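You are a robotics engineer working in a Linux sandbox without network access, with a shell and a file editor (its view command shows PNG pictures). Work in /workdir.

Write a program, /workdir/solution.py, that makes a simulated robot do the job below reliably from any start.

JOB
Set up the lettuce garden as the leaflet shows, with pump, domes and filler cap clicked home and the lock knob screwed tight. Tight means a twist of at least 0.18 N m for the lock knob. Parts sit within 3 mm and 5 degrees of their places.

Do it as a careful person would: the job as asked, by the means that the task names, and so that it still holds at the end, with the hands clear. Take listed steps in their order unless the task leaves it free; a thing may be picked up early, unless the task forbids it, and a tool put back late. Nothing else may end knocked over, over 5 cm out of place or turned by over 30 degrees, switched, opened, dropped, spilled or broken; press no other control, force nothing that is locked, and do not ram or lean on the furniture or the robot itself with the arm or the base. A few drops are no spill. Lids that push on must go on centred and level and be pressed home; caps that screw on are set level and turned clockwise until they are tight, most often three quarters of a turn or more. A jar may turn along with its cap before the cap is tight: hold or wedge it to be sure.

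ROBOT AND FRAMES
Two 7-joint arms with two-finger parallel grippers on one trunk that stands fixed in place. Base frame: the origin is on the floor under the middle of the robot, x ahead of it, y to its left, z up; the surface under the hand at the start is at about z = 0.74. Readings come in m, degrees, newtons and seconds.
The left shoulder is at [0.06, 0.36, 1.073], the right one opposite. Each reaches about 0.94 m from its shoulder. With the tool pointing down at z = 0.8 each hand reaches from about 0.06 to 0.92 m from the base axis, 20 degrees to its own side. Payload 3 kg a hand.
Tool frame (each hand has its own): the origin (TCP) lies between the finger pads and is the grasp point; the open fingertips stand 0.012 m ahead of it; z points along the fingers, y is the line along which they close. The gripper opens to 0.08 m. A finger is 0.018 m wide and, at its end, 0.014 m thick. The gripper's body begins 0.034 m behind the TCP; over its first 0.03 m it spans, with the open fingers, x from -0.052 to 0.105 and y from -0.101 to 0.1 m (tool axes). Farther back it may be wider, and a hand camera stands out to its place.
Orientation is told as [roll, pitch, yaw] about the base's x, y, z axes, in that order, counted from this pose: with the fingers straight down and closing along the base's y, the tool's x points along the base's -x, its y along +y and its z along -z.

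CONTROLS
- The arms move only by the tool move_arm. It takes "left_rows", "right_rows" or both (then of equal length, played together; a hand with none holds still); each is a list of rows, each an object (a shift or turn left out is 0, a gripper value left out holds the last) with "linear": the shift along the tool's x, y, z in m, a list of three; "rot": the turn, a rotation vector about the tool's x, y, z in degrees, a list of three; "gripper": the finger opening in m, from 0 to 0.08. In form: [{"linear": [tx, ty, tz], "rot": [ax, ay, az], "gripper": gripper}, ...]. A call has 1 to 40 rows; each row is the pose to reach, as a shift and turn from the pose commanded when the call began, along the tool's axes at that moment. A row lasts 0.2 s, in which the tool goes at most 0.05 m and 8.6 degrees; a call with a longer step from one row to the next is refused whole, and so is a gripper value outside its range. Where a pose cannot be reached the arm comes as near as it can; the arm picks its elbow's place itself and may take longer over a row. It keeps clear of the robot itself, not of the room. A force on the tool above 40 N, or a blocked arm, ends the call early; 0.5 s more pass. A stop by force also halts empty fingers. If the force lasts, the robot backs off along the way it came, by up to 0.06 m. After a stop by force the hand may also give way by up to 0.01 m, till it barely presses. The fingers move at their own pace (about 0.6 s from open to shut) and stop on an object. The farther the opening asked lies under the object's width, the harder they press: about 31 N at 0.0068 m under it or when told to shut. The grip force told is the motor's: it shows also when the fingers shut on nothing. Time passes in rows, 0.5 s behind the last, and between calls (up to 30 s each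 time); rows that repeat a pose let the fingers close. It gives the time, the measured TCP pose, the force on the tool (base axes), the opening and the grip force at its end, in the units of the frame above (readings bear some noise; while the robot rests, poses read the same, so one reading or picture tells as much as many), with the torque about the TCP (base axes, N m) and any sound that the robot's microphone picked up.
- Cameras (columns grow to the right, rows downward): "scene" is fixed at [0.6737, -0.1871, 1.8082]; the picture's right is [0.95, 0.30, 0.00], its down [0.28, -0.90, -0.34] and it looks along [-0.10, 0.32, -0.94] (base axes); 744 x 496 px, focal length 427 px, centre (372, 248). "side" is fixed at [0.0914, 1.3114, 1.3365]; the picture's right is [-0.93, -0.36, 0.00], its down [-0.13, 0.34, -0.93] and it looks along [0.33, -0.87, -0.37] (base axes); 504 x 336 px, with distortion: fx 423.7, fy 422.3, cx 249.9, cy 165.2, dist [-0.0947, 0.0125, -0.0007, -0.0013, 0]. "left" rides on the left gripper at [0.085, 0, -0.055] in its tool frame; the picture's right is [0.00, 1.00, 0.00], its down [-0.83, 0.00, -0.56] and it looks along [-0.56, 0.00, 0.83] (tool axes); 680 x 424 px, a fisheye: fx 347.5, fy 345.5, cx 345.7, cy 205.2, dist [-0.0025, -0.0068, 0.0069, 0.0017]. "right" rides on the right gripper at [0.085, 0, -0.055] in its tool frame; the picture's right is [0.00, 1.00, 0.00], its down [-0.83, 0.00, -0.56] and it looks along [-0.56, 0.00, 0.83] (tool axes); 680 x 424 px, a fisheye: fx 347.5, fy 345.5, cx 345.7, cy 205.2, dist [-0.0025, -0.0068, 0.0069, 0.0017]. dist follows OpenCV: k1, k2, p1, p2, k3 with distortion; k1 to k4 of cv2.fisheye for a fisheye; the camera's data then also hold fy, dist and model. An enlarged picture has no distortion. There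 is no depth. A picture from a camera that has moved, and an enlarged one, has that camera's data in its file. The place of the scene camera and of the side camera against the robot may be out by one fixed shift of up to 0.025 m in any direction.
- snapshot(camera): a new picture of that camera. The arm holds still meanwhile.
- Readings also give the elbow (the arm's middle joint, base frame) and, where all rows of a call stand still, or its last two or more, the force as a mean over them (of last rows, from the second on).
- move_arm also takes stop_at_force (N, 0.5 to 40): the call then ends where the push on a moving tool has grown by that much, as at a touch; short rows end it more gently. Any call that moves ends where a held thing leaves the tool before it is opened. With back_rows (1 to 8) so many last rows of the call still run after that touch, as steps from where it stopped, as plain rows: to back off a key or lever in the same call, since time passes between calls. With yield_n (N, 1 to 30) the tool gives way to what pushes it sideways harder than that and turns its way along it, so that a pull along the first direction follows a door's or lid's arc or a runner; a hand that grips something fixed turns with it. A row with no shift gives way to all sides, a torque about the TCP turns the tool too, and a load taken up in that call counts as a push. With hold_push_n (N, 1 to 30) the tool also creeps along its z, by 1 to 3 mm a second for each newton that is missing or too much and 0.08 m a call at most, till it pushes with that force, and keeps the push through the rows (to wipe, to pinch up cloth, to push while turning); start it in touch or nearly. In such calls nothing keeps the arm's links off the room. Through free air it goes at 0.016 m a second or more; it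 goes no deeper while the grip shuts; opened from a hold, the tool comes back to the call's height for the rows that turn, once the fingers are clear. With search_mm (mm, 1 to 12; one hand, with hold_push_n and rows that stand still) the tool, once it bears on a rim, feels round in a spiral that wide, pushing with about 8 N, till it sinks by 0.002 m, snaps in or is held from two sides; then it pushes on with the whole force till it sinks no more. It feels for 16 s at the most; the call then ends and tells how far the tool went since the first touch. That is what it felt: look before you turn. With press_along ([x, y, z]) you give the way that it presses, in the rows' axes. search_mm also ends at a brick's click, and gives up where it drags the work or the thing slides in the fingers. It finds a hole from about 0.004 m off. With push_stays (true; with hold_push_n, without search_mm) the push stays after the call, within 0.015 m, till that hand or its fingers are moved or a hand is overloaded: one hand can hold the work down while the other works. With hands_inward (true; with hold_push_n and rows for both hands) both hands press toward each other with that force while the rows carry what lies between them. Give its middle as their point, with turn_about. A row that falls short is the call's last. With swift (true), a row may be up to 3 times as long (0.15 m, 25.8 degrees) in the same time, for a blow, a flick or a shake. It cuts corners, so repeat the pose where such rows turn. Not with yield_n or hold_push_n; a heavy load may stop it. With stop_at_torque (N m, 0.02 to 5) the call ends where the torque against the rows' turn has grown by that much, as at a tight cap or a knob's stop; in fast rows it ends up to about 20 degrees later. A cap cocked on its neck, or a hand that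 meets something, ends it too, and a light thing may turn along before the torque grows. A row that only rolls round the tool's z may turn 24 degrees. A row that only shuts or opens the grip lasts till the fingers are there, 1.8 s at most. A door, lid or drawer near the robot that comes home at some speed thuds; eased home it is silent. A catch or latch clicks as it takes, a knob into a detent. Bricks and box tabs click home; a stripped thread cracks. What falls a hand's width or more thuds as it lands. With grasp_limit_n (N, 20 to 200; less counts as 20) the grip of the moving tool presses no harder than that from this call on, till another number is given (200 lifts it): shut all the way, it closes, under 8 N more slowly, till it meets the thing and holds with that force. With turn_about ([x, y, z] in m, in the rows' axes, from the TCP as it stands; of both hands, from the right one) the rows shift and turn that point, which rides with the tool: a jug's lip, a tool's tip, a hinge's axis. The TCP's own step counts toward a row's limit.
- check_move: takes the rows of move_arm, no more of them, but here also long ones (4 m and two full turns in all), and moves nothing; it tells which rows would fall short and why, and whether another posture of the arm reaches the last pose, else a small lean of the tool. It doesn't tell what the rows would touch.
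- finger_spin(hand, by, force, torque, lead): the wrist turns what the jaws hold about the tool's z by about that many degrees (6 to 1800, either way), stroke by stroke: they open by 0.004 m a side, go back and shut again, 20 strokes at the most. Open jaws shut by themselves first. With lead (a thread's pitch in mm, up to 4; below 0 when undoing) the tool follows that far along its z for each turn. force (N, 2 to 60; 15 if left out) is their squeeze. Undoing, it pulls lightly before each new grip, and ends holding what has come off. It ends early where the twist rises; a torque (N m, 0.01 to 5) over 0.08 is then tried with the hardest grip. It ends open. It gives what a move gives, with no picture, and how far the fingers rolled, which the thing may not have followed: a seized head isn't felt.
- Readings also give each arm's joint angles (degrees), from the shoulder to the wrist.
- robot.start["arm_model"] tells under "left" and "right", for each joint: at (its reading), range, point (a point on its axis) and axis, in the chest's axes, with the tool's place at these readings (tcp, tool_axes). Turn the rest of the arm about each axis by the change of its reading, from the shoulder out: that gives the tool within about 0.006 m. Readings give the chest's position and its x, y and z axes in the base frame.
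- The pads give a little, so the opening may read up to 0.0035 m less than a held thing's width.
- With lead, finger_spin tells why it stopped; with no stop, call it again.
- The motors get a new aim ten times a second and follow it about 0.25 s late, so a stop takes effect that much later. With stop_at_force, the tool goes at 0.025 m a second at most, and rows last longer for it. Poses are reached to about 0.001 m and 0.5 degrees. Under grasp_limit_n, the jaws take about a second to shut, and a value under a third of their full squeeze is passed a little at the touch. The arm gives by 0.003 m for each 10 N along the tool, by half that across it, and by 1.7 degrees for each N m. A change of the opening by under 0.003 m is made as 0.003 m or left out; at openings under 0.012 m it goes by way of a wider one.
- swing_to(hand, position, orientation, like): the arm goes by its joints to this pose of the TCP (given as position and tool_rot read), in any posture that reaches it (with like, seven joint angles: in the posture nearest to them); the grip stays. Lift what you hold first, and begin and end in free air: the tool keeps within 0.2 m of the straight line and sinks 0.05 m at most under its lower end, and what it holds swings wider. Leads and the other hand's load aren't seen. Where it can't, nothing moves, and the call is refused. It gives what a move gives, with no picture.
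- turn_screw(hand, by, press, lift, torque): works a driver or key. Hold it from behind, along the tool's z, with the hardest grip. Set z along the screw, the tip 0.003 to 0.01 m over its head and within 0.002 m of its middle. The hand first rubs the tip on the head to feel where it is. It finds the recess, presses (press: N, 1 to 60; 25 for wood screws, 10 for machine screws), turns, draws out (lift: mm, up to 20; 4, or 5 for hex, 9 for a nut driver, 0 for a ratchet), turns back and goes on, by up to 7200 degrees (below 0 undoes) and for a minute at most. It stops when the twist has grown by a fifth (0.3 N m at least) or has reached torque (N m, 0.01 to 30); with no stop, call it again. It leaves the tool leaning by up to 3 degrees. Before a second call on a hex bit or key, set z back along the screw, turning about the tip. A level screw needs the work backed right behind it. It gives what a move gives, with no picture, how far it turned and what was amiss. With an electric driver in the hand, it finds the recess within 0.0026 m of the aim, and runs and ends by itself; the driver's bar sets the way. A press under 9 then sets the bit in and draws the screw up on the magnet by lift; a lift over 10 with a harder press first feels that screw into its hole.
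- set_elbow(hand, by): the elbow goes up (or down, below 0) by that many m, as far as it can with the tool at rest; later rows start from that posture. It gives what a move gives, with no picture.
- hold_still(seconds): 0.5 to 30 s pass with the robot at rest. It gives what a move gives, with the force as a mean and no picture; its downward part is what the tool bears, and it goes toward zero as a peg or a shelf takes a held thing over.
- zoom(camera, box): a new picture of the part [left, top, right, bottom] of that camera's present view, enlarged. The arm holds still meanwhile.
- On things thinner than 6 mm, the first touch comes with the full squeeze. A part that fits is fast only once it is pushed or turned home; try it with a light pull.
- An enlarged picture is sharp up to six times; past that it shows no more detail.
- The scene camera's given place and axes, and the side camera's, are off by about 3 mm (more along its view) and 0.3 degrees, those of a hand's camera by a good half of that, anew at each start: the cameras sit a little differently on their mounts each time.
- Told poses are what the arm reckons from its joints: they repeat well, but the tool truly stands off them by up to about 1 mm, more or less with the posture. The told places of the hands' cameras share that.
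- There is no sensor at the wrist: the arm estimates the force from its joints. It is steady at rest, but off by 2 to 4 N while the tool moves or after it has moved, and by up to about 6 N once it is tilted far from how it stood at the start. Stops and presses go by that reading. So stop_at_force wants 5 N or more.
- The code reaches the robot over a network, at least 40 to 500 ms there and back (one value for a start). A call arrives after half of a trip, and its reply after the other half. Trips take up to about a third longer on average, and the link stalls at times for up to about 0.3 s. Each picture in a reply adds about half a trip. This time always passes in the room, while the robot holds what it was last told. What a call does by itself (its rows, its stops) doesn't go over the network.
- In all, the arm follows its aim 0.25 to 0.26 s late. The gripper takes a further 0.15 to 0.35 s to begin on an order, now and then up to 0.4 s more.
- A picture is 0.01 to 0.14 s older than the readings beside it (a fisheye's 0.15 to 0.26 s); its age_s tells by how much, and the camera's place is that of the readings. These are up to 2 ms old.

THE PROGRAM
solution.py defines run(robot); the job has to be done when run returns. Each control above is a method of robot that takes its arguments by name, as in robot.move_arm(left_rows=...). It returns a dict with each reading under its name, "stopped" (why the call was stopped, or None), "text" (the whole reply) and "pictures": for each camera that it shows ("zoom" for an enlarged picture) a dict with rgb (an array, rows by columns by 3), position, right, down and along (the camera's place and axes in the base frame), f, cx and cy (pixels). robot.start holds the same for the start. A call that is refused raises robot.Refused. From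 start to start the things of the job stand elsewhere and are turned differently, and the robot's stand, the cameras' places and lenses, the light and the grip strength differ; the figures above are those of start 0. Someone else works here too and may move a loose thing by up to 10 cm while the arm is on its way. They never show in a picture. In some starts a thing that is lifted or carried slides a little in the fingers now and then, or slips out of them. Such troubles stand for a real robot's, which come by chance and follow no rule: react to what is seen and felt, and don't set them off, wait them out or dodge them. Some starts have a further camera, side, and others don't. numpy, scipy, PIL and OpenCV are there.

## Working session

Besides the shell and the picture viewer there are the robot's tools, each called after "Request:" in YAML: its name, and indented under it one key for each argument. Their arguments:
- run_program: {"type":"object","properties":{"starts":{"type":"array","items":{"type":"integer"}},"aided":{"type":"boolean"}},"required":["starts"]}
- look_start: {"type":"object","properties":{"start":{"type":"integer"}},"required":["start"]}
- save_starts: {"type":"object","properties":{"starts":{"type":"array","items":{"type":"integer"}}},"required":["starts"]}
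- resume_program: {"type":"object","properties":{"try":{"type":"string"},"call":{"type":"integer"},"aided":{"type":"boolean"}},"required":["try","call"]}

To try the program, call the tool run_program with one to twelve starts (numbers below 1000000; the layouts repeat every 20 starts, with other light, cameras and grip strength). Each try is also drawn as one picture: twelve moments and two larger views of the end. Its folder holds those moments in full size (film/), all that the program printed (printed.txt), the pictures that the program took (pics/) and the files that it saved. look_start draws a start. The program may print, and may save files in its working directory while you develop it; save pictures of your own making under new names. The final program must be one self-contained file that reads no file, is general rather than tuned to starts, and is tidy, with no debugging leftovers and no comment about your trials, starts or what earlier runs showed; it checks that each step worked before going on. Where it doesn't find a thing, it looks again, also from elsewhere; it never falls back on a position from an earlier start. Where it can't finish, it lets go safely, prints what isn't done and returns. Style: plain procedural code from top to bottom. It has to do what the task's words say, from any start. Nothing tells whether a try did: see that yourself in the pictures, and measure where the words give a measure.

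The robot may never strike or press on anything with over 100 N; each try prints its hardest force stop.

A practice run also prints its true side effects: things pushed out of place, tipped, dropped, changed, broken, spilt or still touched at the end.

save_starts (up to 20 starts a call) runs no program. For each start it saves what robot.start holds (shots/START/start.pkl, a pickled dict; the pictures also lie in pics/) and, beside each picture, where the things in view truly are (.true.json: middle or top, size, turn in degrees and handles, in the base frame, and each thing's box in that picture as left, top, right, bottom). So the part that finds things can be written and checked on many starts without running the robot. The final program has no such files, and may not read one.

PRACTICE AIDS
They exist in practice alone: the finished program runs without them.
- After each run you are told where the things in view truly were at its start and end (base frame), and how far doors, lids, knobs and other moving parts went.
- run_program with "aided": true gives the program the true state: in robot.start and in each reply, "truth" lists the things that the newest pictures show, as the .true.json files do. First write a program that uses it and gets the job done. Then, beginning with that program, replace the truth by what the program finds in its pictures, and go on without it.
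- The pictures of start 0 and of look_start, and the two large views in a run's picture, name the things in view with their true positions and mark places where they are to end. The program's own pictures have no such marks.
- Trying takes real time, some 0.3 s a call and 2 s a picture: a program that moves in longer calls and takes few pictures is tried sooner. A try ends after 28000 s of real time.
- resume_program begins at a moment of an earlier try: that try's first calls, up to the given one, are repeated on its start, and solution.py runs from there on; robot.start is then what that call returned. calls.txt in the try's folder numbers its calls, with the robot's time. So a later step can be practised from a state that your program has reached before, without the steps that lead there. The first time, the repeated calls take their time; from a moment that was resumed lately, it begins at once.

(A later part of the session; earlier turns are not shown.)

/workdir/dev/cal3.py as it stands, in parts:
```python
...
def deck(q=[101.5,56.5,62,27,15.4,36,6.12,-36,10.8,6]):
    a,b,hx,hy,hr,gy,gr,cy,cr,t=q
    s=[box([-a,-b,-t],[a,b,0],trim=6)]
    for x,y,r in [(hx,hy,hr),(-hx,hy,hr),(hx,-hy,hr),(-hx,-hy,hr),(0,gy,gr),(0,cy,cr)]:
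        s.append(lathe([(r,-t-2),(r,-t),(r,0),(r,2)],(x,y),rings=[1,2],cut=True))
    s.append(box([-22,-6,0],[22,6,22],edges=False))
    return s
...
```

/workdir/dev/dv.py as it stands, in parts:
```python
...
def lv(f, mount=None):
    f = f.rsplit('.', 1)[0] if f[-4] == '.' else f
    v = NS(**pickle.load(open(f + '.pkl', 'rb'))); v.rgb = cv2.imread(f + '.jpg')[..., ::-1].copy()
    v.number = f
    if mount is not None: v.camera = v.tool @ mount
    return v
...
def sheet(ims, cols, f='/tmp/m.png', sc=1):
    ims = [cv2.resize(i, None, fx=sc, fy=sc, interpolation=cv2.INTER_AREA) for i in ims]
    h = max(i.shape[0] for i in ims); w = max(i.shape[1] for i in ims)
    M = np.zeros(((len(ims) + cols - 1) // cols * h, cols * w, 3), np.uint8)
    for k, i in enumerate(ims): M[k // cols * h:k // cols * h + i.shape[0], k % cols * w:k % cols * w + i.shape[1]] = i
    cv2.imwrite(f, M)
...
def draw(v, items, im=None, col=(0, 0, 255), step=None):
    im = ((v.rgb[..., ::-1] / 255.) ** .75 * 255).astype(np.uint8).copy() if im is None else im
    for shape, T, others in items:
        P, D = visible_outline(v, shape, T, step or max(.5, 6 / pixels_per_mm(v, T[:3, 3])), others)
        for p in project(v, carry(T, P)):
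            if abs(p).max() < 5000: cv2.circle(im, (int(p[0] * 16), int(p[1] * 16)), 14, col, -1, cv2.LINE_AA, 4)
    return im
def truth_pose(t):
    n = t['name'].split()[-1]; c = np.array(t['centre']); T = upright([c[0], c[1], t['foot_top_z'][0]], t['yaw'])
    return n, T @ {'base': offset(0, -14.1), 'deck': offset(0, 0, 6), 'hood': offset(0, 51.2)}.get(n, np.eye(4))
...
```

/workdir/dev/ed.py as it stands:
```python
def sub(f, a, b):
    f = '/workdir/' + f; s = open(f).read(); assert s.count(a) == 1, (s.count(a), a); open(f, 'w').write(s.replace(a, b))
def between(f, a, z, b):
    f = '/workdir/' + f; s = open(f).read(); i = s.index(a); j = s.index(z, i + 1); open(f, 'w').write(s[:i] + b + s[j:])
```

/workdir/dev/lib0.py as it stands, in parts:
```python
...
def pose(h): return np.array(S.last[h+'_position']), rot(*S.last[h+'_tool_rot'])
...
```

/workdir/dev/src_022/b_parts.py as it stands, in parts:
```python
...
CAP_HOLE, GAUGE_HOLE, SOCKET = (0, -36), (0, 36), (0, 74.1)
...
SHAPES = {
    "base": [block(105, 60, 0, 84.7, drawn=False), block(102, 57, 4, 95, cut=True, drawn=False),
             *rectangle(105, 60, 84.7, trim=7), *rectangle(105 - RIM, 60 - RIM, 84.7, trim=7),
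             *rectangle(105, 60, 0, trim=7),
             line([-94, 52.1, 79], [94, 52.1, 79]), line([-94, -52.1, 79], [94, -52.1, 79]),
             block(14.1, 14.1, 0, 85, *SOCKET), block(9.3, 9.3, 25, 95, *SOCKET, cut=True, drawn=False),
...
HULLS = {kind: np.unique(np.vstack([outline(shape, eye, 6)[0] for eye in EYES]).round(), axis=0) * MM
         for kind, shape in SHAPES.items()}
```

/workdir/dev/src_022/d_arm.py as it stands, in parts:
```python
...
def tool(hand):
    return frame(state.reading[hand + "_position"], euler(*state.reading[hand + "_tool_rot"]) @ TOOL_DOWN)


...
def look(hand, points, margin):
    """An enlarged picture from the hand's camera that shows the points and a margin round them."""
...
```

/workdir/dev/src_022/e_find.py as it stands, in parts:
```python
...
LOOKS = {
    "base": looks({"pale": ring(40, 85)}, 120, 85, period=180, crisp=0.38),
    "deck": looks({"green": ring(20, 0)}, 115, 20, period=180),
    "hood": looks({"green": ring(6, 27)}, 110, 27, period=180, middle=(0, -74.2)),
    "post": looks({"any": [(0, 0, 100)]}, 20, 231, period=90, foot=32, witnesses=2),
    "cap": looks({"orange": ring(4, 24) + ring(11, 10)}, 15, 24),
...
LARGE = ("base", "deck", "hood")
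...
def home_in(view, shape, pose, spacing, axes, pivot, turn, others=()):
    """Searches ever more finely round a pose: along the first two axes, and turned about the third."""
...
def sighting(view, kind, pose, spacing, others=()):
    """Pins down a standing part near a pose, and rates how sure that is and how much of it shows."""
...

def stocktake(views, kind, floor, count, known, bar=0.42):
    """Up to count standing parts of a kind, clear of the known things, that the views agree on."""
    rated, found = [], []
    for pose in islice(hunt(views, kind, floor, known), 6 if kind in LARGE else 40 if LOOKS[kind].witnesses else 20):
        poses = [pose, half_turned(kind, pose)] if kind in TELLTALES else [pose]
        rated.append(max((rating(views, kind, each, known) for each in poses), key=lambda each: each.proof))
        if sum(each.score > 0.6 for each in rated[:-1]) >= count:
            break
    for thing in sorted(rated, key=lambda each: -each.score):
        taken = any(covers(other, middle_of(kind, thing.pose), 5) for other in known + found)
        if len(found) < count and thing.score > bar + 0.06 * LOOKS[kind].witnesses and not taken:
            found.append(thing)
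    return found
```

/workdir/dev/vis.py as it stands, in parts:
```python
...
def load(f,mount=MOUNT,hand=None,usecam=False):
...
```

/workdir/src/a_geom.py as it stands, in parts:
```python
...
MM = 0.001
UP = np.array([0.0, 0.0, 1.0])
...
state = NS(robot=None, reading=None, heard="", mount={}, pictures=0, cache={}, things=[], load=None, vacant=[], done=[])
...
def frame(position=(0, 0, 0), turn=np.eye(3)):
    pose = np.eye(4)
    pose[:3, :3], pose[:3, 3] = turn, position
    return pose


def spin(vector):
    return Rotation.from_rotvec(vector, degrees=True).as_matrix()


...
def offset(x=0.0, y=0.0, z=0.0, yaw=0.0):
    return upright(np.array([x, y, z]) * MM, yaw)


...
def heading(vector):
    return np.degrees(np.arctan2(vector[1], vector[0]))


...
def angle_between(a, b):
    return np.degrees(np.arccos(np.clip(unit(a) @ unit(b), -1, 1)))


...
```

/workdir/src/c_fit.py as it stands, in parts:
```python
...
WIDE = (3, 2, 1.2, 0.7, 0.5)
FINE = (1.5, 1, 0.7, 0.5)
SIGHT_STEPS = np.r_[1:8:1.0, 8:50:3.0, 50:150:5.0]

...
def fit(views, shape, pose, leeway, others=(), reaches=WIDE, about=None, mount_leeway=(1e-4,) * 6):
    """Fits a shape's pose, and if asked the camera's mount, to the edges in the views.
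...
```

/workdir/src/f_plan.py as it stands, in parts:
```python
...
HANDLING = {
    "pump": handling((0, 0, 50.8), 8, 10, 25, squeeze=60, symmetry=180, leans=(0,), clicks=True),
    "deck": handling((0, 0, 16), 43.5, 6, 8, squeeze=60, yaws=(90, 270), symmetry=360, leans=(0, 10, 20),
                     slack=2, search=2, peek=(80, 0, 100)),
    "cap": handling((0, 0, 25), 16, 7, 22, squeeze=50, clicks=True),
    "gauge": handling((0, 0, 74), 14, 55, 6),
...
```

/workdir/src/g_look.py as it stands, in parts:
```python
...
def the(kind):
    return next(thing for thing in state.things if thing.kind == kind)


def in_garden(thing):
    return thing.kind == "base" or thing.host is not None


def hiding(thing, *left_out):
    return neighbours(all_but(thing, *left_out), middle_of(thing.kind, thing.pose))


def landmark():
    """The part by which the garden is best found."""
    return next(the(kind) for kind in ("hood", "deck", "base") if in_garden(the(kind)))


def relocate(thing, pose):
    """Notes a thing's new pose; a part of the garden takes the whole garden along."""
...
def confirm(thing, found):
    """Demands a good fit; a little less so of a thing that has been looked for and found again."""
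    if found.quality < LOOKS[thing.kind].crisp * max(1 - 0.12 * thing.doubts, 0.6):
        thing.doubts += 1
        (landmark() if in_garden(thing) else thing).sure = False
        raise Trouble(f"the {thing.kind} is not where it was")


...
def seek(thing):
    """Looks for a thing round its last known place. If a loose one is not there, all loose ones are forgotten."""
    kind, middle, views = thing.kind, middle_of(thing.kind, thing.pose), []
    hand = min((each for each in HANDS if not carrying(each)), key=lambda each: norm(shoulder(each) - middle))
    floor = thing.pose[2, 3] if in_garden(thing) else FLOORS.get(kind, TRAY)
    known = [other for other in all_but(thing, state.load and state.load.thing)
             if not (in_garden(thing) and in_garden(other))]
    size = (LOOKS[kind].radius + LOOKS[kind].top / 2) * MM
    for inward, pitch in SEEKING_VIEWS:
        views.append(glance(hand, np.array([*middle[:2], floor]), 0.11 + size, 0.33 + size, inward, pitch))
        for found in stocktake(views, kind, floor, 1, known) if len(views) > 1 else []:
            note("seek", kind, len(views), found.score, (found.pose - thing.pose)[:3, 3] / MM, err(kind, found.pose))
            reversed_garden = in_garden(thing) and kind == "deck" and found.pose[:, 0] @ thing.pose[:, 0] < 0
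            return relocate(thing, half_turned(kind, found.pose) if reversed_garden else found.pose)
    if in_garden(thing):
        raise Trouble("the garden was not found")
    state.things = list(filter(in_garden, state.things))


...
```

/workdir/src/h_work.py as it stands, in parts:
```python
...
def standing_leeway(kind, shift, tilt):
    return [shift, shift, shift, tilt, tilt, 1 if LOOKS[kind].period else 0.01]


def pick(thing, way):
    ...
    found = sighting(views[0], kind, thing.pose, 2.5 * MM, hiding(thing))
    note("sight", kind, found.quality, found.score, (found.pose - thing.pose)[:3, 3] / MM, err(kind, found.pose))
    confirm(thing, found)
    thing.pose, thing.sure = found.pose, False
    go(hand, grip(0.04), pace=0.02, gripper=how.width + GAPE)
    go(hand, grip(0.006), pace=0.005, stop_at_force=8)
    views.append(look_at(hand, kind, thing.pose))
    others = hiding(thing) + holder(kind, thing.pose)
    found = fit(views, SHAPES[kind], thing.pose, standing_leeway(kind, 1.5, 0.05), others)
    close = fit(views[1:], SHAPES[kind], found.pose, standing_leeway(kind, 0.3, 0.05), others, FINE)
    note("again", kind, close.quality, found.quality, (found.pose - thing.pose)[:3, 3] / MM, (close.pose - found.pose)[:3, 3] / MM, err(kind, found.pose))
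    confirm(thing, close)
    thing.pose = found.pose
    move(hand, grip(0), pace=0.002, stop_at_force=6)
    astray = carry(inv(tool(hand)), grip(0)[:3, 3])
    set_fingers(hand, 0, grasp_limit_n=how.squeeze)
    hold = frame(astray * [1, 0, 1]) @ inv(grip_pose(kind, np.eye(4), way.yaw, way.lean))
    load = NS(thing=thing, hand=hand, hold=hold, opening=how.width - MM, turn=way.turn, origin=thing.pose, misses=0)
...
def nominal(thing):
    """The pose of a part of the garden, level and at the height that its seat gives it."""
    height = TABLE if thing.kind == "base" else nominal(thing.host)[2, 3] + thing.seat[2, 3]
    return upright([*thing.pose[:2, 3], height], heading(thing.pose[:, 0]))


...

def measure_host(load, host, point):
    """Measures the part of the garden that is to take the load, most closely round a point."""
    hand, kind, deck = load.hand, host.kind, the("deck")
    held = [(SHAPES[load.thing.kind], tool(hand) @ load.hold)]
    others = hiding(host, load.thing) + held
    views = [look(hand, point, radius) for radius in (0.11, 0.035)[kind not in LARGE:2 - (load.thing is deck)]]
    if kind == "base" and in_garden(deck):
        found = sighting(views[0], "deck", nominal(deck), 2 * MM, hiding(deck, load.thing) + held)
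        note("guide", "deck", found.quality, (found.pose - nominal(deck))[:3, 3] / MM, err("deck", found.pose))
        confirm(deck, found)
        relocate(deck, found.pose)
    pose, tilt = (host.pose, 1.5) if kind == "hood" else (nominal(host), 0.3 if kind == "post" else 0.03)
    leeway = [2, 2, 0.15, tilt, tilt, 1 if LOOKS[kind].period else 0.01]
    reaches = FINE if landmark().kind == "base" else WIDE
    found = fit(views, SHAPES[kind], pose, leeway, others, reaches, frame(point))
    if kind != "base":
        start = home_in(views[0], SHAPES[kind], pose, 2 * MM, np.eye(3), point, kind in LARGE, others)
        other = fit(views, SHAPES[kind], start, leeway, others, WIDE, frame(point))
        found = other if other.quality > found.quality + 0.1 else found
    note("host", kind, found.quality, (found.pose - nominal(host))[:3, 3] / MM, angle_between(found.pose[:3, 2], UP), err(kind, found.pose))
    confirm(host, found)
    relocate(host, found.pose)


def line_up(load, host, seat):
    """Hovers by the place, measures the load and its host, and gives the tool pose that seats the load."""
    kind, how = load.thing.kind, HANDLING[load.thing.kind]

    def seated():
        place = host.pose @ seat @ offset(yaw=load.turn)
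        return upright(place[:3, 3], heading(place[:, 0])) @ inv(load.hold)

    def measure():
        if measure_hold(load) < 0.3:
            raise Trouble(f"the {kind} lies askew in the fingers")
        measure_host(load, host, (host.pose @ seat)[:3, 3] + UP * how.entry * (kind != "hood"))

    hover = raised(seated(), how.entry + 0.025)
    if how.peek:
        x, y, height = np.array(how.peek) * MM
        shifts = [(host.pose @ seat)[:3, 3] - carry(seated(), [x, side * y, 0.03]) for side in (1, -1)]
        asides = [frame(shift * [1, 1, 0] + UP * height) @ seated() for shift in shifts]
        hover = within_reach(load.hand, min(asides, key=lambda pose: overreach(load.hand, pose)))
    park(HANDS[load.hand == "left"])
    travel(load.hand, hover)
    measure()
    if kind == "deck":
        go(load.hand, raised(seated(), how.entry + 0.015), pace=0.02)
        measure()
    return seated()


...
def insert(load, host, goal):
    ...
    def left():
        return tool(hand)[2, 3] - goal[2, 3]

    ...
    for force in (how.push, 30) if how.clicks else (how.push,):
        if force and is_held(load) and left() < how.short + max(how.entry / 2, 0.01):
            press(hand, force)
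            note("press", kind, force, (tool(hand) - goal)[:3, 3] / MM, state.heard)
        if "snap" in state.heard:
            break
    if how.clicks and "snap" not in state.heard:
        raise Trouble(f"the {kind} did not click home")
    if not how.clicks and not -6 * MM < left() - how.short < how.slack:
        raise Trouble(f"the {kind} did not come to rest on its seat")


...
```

```bash
cd /workdir && cat > dev/t_hold.py <<'E'
exec(open('/workdir/dev/dv.py').read())
def tp(v,kind,pose):
    c=[truth_pose(t) for t in v.truth]; c=[p for n,p in c if n==kind]
    return min(c,key=lambda p:norm((p-pose)[:3,3])) if c else None
want=sys.argv[1]
for run in sys.argv[2:]:
    for f in sorted(glob.glob(run+'/*_measure_hold.pkl')):
        d=pickle.load(open(f,'rb'))
        if d['load'].thing.kind!=want: continue
        view=lv(f); load=view.load; kind=want; how=HANDLING[kind]; shape=SHAPES[kind]
        T=tp(view,kind,view.tool@load.hold)
        if T is None: continue
        twist = 2 if kind == "pump" else 0.3 if how.flat else 0.01
        roll, tilt = (0.01, 0.01) if kind == "knob" else (0.3, np.degrees(2 * MM / norm(HULLS[kind] - how.grip, axis=1).max()))
        kept = fit([view], shape, view.tool @ load.hold, [0.3, 0.3, 0.3, roll, tilt / 5, twist], (), FINE, view.tool)
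        starts = [home_in(view, shape, view.tool @ frame([0, 0, 0.003], spin([0, 3 * k * tilt, 0])) @ load.hold, 2 * MM, view.tool[:3, [0, 2, 1]].T, view.tool[:3, 3], tilt) for k in range(-2, 3)]
        slid = max((fit([view], shape, start, [1, 0.3, 1, roll, tilt, twist], (), FINE, view.tool) for start in starts), key=lambda each: each.quality)
        print(run[-11:],*['%.2f %s'%(x.quality,((x.pose-T)[:3,3]/MM).round(1)) for x in (kept,slid)],flush=True)
E
OMP_NUM_THREADS=1 python dev/t_hold.py post runs/02[0-3]_start*; grep -v '^   \.' runs/023_start81/log.txt | grep -B3 -A3 'TROUBLE' | cut -c1-150;  grep -v '^   \.' runs/023_start81/log.txt | grep 'deck' | cut -c1-150
```

```text
020_start61 0.69 [-0.3  0.1  0.9] 0.68 [-0.3  0.1  0.3]
020_start62 0.78 [-0.  -0.2  1. ] 0.87 [-0.2 -0.2 -2.7]
020_start63 0.73 [0.6 0.1 2.2] 0.80 [0.9 0.  0.5]
020_start64 0.79 [ 0.2 -1.1 -0.7] 0.84 [-0.5 -1.  -0.8]
020_start66 0.81 [ 0.9 -0.2 -1.6] 0.79 [ 1.1 -0.1 -2. ]
020_start78 0.76 [ 0.7 -1.3 -0.2] 0.75 [ 0.7 -1.3 -0.5]
021_start66 0.78 [ 0.9  0.8 -0.8] 0.80 [ 0.   0.3 -0.9]
021_start68 0.78 [-0.1 -0.8 -0.7] 0.78 [-0.3 -0.8 -0.5]
021_start70 0.80 [ 0.3 -0.2  0.1] 0.80 [-0.1 -0.2 -0.3]
021_start71 0.77 [-0.3  0.3 -1.3] 0.80 [ 0.3  0.4 -2.6]
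021_start72 0.82 [ 0.4 -0.8  1. ] 0.82 [ 0.3 -0.8  1.1]
021_start78 0.79 [1.7 1.4 0. ] 0.78 [ 1.7  1.4 -0.4]
022_start68 0.14 [-7.8  2.6 36.3] 0.33 [-24.7   2.5  38.2]
022_start73 0.73 [-1.   0.4 -0.4] 0.74 [-1.   0.4 -0.7]
022_start74 0.76 [ 0.3 -0.6  0. ] 0.79 [ 2.9 -1.1 -0.3]
022_start75 0.83 [-0.2 -1.   1.1] 0.85 [-1.1 -1.1 -0.2]
022_start76 0.76 [-0.4 -0.3 -0.5] 0.78 [-0.4 -0.3 -0.6]
023_start68 0.70 [-0.3  0.1  4. ] 0.76 [-1.2  0.1 -0.1]
023_start68 0.72 [-1.3  0.2  4.3] 0.78 [-1.5  0.2  0.5]
023_start68 0.72 [-0.8  0.4  4.2] 0.77 [-1.   0.4  0.5]
023_start68 0.68 [ 0.2 -0.5  3.6] 0.76 [-1.2 -0.8 -0.4]
023_start68 0.80 [-0.2 -0.6 -0.2] 0.81 [-0.  -0.6  0.2]
023_start74 0.80 [ 0.4  0.1 -1.3] 0.80 [ 0.5  0.  -1.2]
023_start77 0.82 [0.8 0.  0.4] 0.83 [0.9 0.  0.6]
023_start79 0.71 [-0.5 -0.7  2.1] 0.67 [ 0.8  0.  -3.4]
023_start80 0.81 [ 0.7 -0.2  0.4] 0.85 [ 0.7 -0.1  1.6]
023_start81 0.63 [-0.1  0.6  1.2] 0.70 [-1.   0.8  1.3]
023_start81 0.69 [0.5 1.6 1. ] 0.69 [0.4 1.6 1.1]
#584 v123 c89 gripped post 0.0174 [ 0.39 -0.15 -0.14]
#590 v124 c89 hold kept post 0.633 0.699 [0.06 0.22 0.01] [-0.08 -0.04 -0.07] err [-0.1  0.6  1.2] yaw 0 tilt 0
#594 v126 c89 guide deck 0.429 [-0.95  1.1  -0.  ] err [-0.8  0.3 -0. ] yaw 1 tilt 0
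#594 v126 c89 TROUBLE post the deck is not where it was
#606 v128 c92 seek deck 2 0.46 [-1.78  1.84  0.95] err [-1.6  1.1  1.2] yaw -0 tilt 0
#612 v129 c92 hold kept post 0.689 0.688 [-0.04 -0.   -0.09] [ 0.1  -0.21  0.07] err [0.5 1.6 1. ] yaw -0 tilt 0
#616 v131 c92 guide deck 0.722 [ 1.3   0.71 -0.22] err [-0.3  1.8 -0.2] yaw -0 tilt 0
#46 v12 c49 survey {} base:0.65 deck:0.82 hood:0.85 post:0.67 cap:0.69 gauge:0.59 knob:0.65 pump:0.68 basket:0.76 basket:0.70 basket:0.70 basket:0.67 
#105 v25 c53 way deck hand=left yaw=270 lean=0 turn=0 effort=27.5
#122 v29 c55 sight deck 0.926 0.926 [-0.17  0.11  0.09] err [-0.5  0.4 -0.1] yaw 1 tilt 0
#126 v30 c56 again deck 0.94 0.929 [ 0.02 -0.04  0.25] [ 0.02 -0.06  0.06] err [-0.5  0.3  0.2] yaw 0 tilt 0
#128 v30 c56 gripped deck 0.0437 [0.14 0.66 0.45]
#133 v31 c56 hold kept deck 0.918 0.929 [ 0.07 -0.1  -1.02] [0.11 0.12 0.1 ] err [ 0.2 -0.7  1.4] yaw 0 tilt 0
#138 v33 c57 hold kept deck 0.924 0.924 [ 0.03  0.04 -0.02] [ 0.01  0.05 -0.03] err [-0.2 -0.5  0.2] yaw -0 tilt 0
#143 v34 c57 entry deck STOPPED [0.18 0.2  5.37]
#144 v34 c57 search deck [-6.32  1.4  -0.63]
#145 v34 c57 press deck 8 [-0.2   0.2  -0.63] 
#151 v36 c58 placed deck 0.854 [-0.27  0.1   0.28] 0.0904 False err [-0.1 -0.1  0. ] yaw 3 tilt 0
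#193 v46 c60 host deck 0.907 [-0.12  0.38  0.28] 0.0539 err [-1.1  0.7  0.3] yaw -0 tilt 0
#221 v51 c61 host deck 0.612 [ 0.7  -0.07 -0.55] 0.159 err [-0.4  0.6 -0.5] yaw -0 tilt 0
#252 v58 c64 host deck 0.899 [ 0.25 -0.89  0.02] 0.027 err [-0.1 -0.3  0. ] yaw 0 tilt 0
#282 v65 c67 host deck 0.782 [-0.12 -0.57  0.78] 0.0275 err [-0.2 -0.8  0.8] yaw -0 tilt 0
#313 v72 c70 host deck 0.586 [ 0.17 -1.04  0.37] 0.0227 err [-0.1 -1.9  0.4] yaw 0 tilt 0
#343 v79 c73 host deck 0.836 [-0.12  0.59  0.26] 0.0131 err [-0.2 -0.3  0.3] yaw -0 tilt 0
#594 v126 c89 guide deck 0.429 [-0.95  1.1  -0.  ] err [-0.8  0.3 -0. ] yaw 1 tilt 0
#594 v126 c89 TROUBLE post the deck is not where it was
#606 v128 c92 seek deck 2 0.46 [-1.78  1.84  0.95] err [-1.6  1.1  1.2] yaw -0 tilt 0
#616 v131 c92 guide deck 0.722 [ 1.3   0.71 -0.22] err [-0.3  1.8 -0.2] yaw -0 tilt 0
```

```bash
cd /workdir && cat > /tmp/e.py <<'E'
exec(open('/workdir/dev/ed.py').read())
G,H,P='src/g_look.py','src/h_work.py','src/f_plan.py'
sub(H,'''    found = fit(views, SHAPES[kind], thing.pose, standing_leeway(kind, 1.5, 0.05), others)
    close =''','''    if LOOKS[kind].period and kind not in LARGE:
        thing.pose = max((fit(views[1:], SHAPES[kind], thing.pose @ offset(yaw=yaw), [1, 1, 0.3, 0.05, 0.05, 3], others)
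                          for yaw in range(-10, 11, 5)), key=lambda each: each.quality).pose
    found = fit(views, SHAPES[kind], thing.pose, standing_leeway(kind, 1.5, 0.05), others)
    close =''')
sub(H,'left() - how.short < how.slack:','left() - how.short < max(how.slack, how.entry / 6):')
sub(G,'stocktake(views, kind, floor, 1, known) if','stocktake(views, kind, floor, 1, known, 0.35 if in_garden(thing) else 0.42) if')
sub('src/e_find.py','count, known, bar=0.42)','count, known, bar)')
E
python /tmp/e.py; cat > /tmp/t.py <<'E'
exec(open('/workdir/dev/dv.py').read())
ims=[]
for n in (125,130):
    v=lv(glob.glob(f'runs/023_start81/v{n}*.pkl')[0]); state.things=v.things; deck=the('deck')
    held=[(SHAPES['post'],v.tool@v.load.hold)]; o=hiding(deck,v.load.thing)+held
    f=sighting(v,'deck',nominal(deck),2*MM,o); T=[p for k,p in map(truth_pose,v.truth) if k=='deck'][0]
    print(f.quality,(f.pose-T)[:3,3]/MM,heading(f.pose[:,0])-heading(T[:,0]), heading(deck.pose[:,0])-heading(T[:,0]))
    for p in (nominal(deck),f.pose,T):
        g=fit([v],SHAPES['deck'],p,[2,2,.3,.01,.01,2],o); print('  ',g.quality,(g.pose-T)[:3,3]/MM,heading(g.pose[:,0])-heading(T[:,0]))
    ims.append(draw(v,[(SHAPES['deck'],f.pose,o)]))
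sheet(ims,2)
E
python /tmp/t.py
```

```text
0.55753183 [-0.66  0.69  0.25] 0.6331999779212083 -0.2288217792578866
   0.7161377 [-0.8   0.52 -0.01] -0.1058853006848981
   0.68628913 [-0.56  1.8   0.02] -0.1466879592658934
   0.69593066 [-0.53  1.81 -0.18] -0.1654804270765009
0.7143774 [-0.29  1.78 -0.21] -0.32095088827049345 -0.041606834476231924
   0.7144205 [-0.29  1.78 -0.21] -0.32040937361293054
   0.7231347 [-0.27  1.78 -0.31] -0.3255590711189278
   0.7143466 [-0.29  1.78 -0.21] -0.3200732791027132
```

View /tmp/m.png

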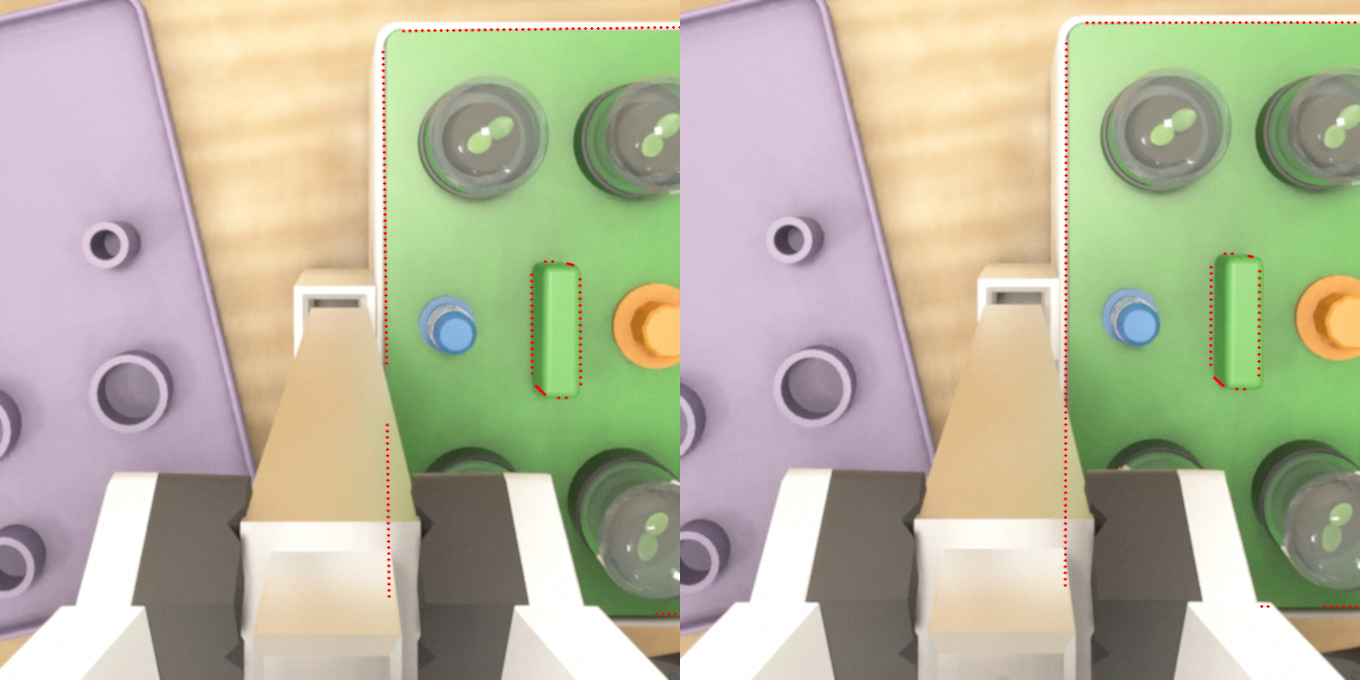

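```bash
cd /workdir && cat > /tmp/e.py <<'E'
exec(open('/workdir/dev/ed.py').read())
G,H,P='src/g_look.py','src/h_work.py','src/f_plan.py'
sub('src/c_fit.py','50:150:5.0]','50:150:5.0, 150:280:12.0]')
between(H,'def measure_host(','def line_up(','''def refit(part, views, point, load):
    """Fits a part of the garden to views past the load, most closely round a point."""
    kind, shape = part.kind, SHAPES[part.kind]
    others = hiding(part, load.thing) + [(SHAPES[load.thing.kind], tool(load.hand) @ load.hold)]
    pose, tilt = (part.pose, 1.5) if kind == "hood" else (nominal(part), 0.3 if kind == "post" else 0.03)
    leeway = [2, 2, 0.15, tilt, tilt, 1 if LOOKS[kind].period else 0.01]
    found = fit(views, shape, pose, leeway, others, FINE if landmark().kind == "base" else WIDE, frame(point))
    if kind != "base":
        start = home_in(views[0], shape, pose, 2 * MM, np.eye(3), point, kind in LARGE, others)
        other = fit(views, shape, start, leeway, others, WIDE, frame(point))
        found = other if other.quality > found.quality + 0.1 else found
    note("host", kind, found.quality, (found.pose - nominal(part))[:3, 3] / MM, angle_between(found.pose[:3, 2], UP), err(kind, found.pose))
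    confirm(part, found)
    relocate(part, found.pose)


def measure_host(load, host, point):
    """Measures the part that is to take the load. The base is hard to make out, so the deck in it serves as a guide."""
    deck = the("deck")
    radii = [0.035] if host.kind not in LARGE else [0.11] if load.thing is deck else [0.11, 0.035]
    views = [look(load.hand, point, radius) for radius in radii]
    if host.kind == "base" and in_garden(deck):
        refit(deck, views[:1], point, load)
    refit(host, views, point, load)


''')
E
python /tmp/e.py; cat > /tmp/t.py <<'E'
exec(open('/workdir/dev/dv.py').read())
for run in sys.argv[1:]:
    fs=sorted(glob.glob(run+'/*_measure_host.pkl'))
    V=[f for f in fs if pickle.load(open(f,'rb'))['load'].thing.kind=='post'][:2]
    if len(V)<2: continue
    views=[lv(f) for f in V]; v=views[0]; state.things=v.things; out=[]
    tool=lambda h: v.tool
    def err(kind,pose):
        T=[p for k,p in map(truth_pose,v.truth) if k==kind][0]; s=offset(*SOCKET)
        return ((pose@s-T@s)[:2,3]/MM).round(1)
    def note(a,kind,q,d,t,e): out.append('%s %.2f %s'%(kind,q,e))
    try:
        refit(the('deck'),views[:1],v.aim,v.load); refit(the('base'),views,v.aim,v.load)
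    except Trouble as t: out.append(str(t))
    print(run[-11:],*out,flush=True)
E
OMP_NUM_THREADS=1 python /tmp/t.py runs/02[1-3]_start*
```

```text
021_start66 deck 0.77 [-0.4 -0.5] base 0.77 [0.2 0.2]
021_start68 deck 0.94 [-1.6 -1.2] base 0.38 [ 1.1 -0. ] the base is not where it was
021_start70 deck 0.80 [0.2 1.2] base 0.81 [0.3 0.1]
021_start71 deck 0.95 [-0.  -0.2] base 0.84 [-0.9  0.4]
021_start72 deck 0.73 [ 1.4 -0.2] base 0.85 [0.3 0.6]
021_start78 deck 0.80 [1.3 0.4] base 0.78 [0.9 0.7]
022_start73 deck 0.87 [-1.2  0.4] base 0.80 [-0.1  0.2]
022_start74 deck 0.75 [-0.3  0.9] base 0.66 [-1.  -0.5]
022_start75 deck 0.87 [-1.2 -0.2] base 0.68 [-0.3 -0.2]
022_start76 deck 0.68 [-0.   1.6] base 0.71 [ 0.4 -0.5]
023_start68 deck 0.74 [ 0.1 -0.6] base 0.61 [ 0.7 -0.9]
023_start74 deck 1.00 [-0.1 -0.4] base 0.60 [-0.9 -0.3]
023_start77 deck 0.69 [ 1.4 -3. ] base 0.48 [ 0.9 -3.7]
023_start79 deck 0.94 [-3.   0.3] base 0.66 [-0.5 -0.5]
023_start80 deck 0.71 [0.  1.6] base 0.87 [-0.4  1.3]
023_start81 deck 0.83 [-0.7  0.5] base 0.76 [-1.2  0.7]
```

```bash
cd /workdir && python - <<'E'
exec(open('/workdir/dev/ed.py').read())
sub('src/h_work.py','found = other if other.quality > found.quality + 0.1 else found','found = other if other.quality > found.quality + 0.1 * (kind != "deck") else found')
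E
OMP_NUM_THREADS=1 python /tmp/t.py runs/02[1-3]_start*
```

```text
021_start66 deck 0.77 [-0.4 -0.5] base 0.77 [0.2 0.2]
021_start68 deck 0.94 [-1.6 -1.2] base 0.38 [ 1.1 -0. ] the base is not where it was
021_start70 deck 0.80 [0.2 1.2] base 0.81 [0.3 0.1]
021_start71 deck 0.95 [-0.  -0.2] base 0.84 [-0.9  0.4]
021_start72 deck 0.73 [ 1.4 -0.2] base 0.85 [0.3 0.6]
021_start78 deck 0.80 [1.3 0.4] base 0.78 [0.9 0.7]
022_start73 deck 0.87 [-1.2  0.4] base 0.80 [-0.1  0.2]
022_start74 deck 0.75 [-0.3  0.9] base 0.66 [-1.  -0.5]
022_start75 deck 0.87 [-1.2 -0.2] base 0.68 [-0.3 -0.2]
022_start76 deck 0.69 [-0.   1.6] base 0.71 [ 0.4 -0.5]
023_start68 deck 0.74 [ 0.1 -0.6] base 0.61 [ 0.7 -0.9]
023_start74 deck 1.00 [-0.1 -0.4] base 0.60 [-0.9 -0.3]
023_start77 deck 0.69 [ 1.4 -3. ] base 0.48 [ 0.9 -3.7]
023_start79 deck 0.94 [-3.   0.3] base 0.66 [-0.5 -0.5]
023_start80 deck 0.71 [0.  1.6] base 0.87 [-0.4  1.3]
023_start81 deck 0.83 [-0.7  0.5] base 0.76 [-1.2  0.7]
```

```bash
cd /workdir && cat > /tmp/t2.py <<'E'
exec(open('/workdir/dev/dv.py').read())
ims=[]
for run in ('023_start77','023_start79','021_start68'):
    fs=sorted(glob.glob('runs/'+run+'/*_measure_host.pkl'))
    V=[f for f in fs if pickle.load(open(f,'rb'))['load'].thing.kind=='post'][:2]
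    v=lv(V[0]); state.things=v.things; deck=the('deck'); point=v.aim
    o=hiding(deck,v.load.thing)+[(SHAPES['post'],v.tool@v.load.hold)]
    T=[p for k,p in map(truth_pose,v.truth) if k=='deck'][0]; s=offset(*SOCKET)
    def sh(n,p,q=0): print(run,n,'%.2f'%q,((p@s-T@s)[:3,3]/MM).round(1),round(heading(p[:,0])-heading(T[:,0]),1))
    sh('prior',deck.pose)
    f=sighting(v,'deck',nominal(deck),2*MM,o); sh('sighting',f.pose,f.quality)
    st=home_in(v,SHAPES['deck'],nominal(deck),2*MM,np.eye(3),point,True,o); sh('home',st)
    for R in (WIDE,FINE):
        g=fit([v],SHAPES['deck'],st,[2,2,.15,.03,.03,1],o,R,frame(point)); sh('fit',g.pose,g.quality)
    ims.append(draw(v,[(SHAPES['deck'],g.pose,o)]))
sheet(ims,3,sc=.75)
E
python /tmp/t2.py
```

```text
023_start77 prior 0.00 [ 2.6 -4.7  0.7] -0.1
023_start77 sighting 0.92 [1.  0.1 1.3] 0.6
023_start77 home 0.00 [0.6 0.3 0. ] 0.9
023_start77 fit 0.65 [0.5 0.6 0. ] 0.6
023_start77 fit 0.68 [ 0.8 -0.4  0. ] 0.6
023_start79 prior 0.00 [-1.1 -0.6  0.5] 0.3
023_start79 sighting 0.95 [-3.1  0.3  0.3] 0.4
023_start79 home 0.00 [-3.1  0.4  0. ] 0.3
023_start79 fit 0.94 [-3.   0.3  0.1] 0.4
023_start79 fit 0.94 [-3.   0.3  0.1] 0.4
021_start68 prior 0.00 [0.9 0.1 0.2] 0.2
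021_start68 sighting 0.94 [-1.6 -1.2  0.1] 0.7
021_start68 home 0.00 [-2.1 -0.9  0. ] 0.7
021_start68 fit 0.94 [-1.6 -1.2  0.1] 0.7
021_start68 fit 0.94 [-1.6 -1.2  0.1] 0.7
```

View /tmp/m.png

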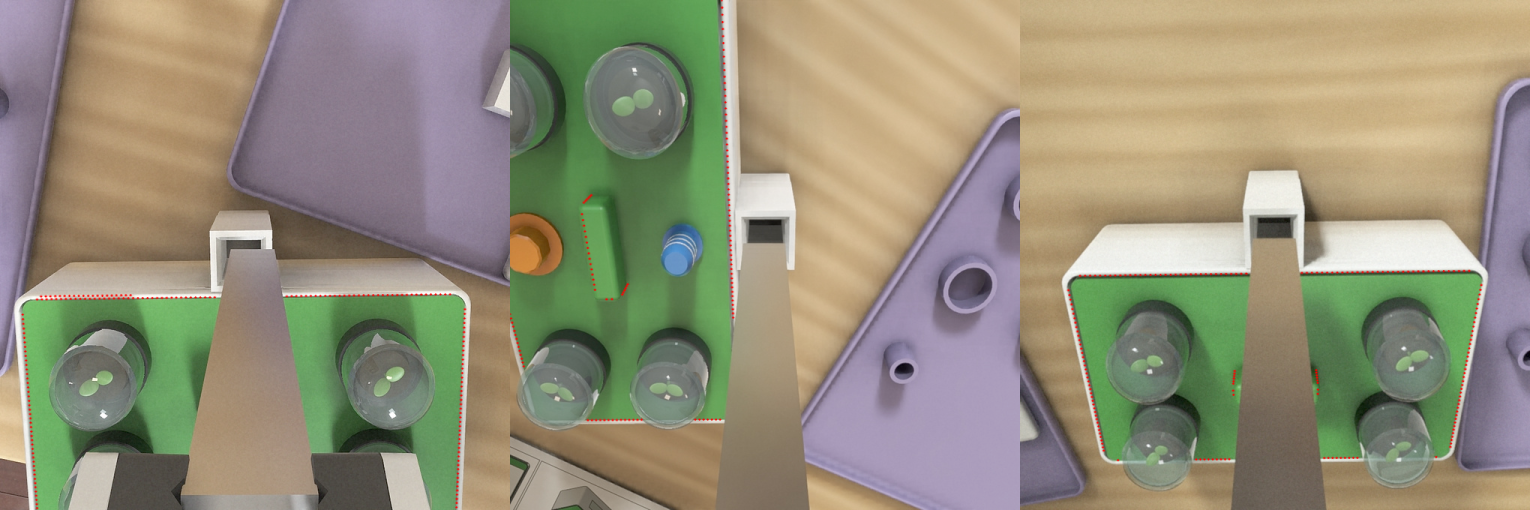

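```bash
cd /workdir && cat > /tmp/e.py <<'E'
exec(open('/workdir/dev/ed.py').read())
G,H,P='src/g_look.py','src/h_work.py','src/f_plan.py'
between(H,'def refit(','def line_up(','''def measure_host(load, host, point):
    """Measures the part that is to take the load, most closely round a point. The deck serves as a guide to the base."""
    kind, shape, deck = host.kind, SHAPES[host.kind], the("deck")
    radii = [0.035] if kind not in LARGE else [0.11] if load.thing is deck else [0.11, 0.035]
    views = [look(load.hand, point, radius) for radius in radii]
    held = [(SHAPES[load.thing.kind], tool(load.hand) @ load.hold)]
    if kind == "base" and in_garden(deck):
        found = sighting(views[0], "deck", nominal(deck), 2 * MM, hiding(deck, load.thing) + held)
        note("guide", "deck", found.quality, (found.pose - nominal(deck))[:3, 3] / MM, err("deck", found.pose))
        confirm(deck, found)
        relocate(deck, found.pose)
    others = hiding(host, load.thing) + held
    pose, tilt = (host.pose, 1.5) if kind == "hood" else (nominal(host), 0.3 if kind == "post" else 0.03)
    leeway = [2, 2, 0.15, tilt, tilt, 1 if LOOKS[kind].period else 0.01]
    found = fit(views, shape, pose, leeway, others, FINE if landmark().kind == "base" else WIDE, frame(point))
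    if kind != "base":
        start = home_in(views[0], shape, pose, 2 * MM, np.eye(3), point, kind in LARGE, others)
        other = fit(views, shape, start, leeway, others, WIDE, frame(point))
        found = other if other.quality > found.quality + 0.1 else found
    note("host", kind, found.quality, (found.pose - nominal(host))[:3, 3] / MM, angle_between(found.pose[:3, 2], UP), err(kind, found.pose))
    confirm(host, found)
    relocate(host, found.pose)


''')
E
python /tmp/e.py; cat > dev/t_guide.py <<'E'
exec(open('/workdir/dev/dv.py').read())
for run in sys.argv[1:]:
    fs=sorted(glob.glob(run+'/*_measure_host.pkl')+glob.glob(run+'/*_<listcomp>.pkl'))
    V=[f for f in fs if (lambda l: l and l.thing.kind=='post')(pickle.load(open(f,'rb'))['load'])][:2]
    if len(V)<2: continue
    views=[lv(f) for f in V]; v=views[0]; state.things=v.things; out=[]
    tool=lambda h: v.tool
    it=iter(views); look=lambda *a: next(it)
    def err(kind,pose):
        T=[p for k,p in map(truth_pose,v.truth) if k==kind][0]; s=offset(*SOCKET)
        return ((pose@s-T@s)[:2,3]/MM).round(1)
    def note(a,kind,q,*r): out.append('%s %.2f %s'%(kind,q,r[-1]))
    try: measure_host(v.load,the('base'),v.aim)
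    except Trouble as t: out.append(str(t))
    print(run[-11:],*out,flush=True)
E
OMP_NUM_THREADS=1 python dev/t_guide.py runs/02[1-3]_start*; dev/mk.sh dev/m_run.py
```

```text
021_start66 deck 0.76 [-1.5  0.7] base 0.79 [0.2 0.3]
021_start68 deck 0.94 [-1.6 -1.2] base 0.38 [ 1.1 -0. ] the base is not where it was
021_start70 deck 0.82 [-0.  1.] base 0.81 [0.3 0.1]
021_start71 deck 0.95 [-0.1 -0.2] base 0.84 [-0.9  0.4]
021_start72 deck 1.00 [1.6 0.5] base 0.86 [0.3 0.6]
021_start78 deck 0.74 [-0.1  0. ] base 0.72 [1.  0.7]
022_start73 deck 0.73 [-1.4  1.6] base 0.73 [-0.1  0.2]
022_start74 deck 1.00 [-0.2  0.4] base 0.69 [-1.  -0.5]
022_start75 deck 0.93 [-2.8 -0.3] base 0.65 [-0.4 -0.2]
022_start76 deck 0.69 [-0.1  1.6] base 0.71 [ 0.4 -0.5]
023_start68 deck 0.93 [-2.  -1.1] base 0.58 [ 0.7 -0.9]
023_start74 deck 1.00 [-0.1 -0.4] base 0.60 [-0.9 -0.3]
023_start77 deck 0.92 [1.  0.1] base 0.71 [ 0.2 -1. ]
023_start79 deck 0.95 [-3.1  0.3] base 0.66 [-0.5 -0.5]
023_start80 deck 0.95 [0.5 1.2] base 0.85 [-0.4  1.3]
023_start81 deck 0.81 [-0.3  1.8] base 0.74 [-1.2  0.7]
1481 solution.py
```

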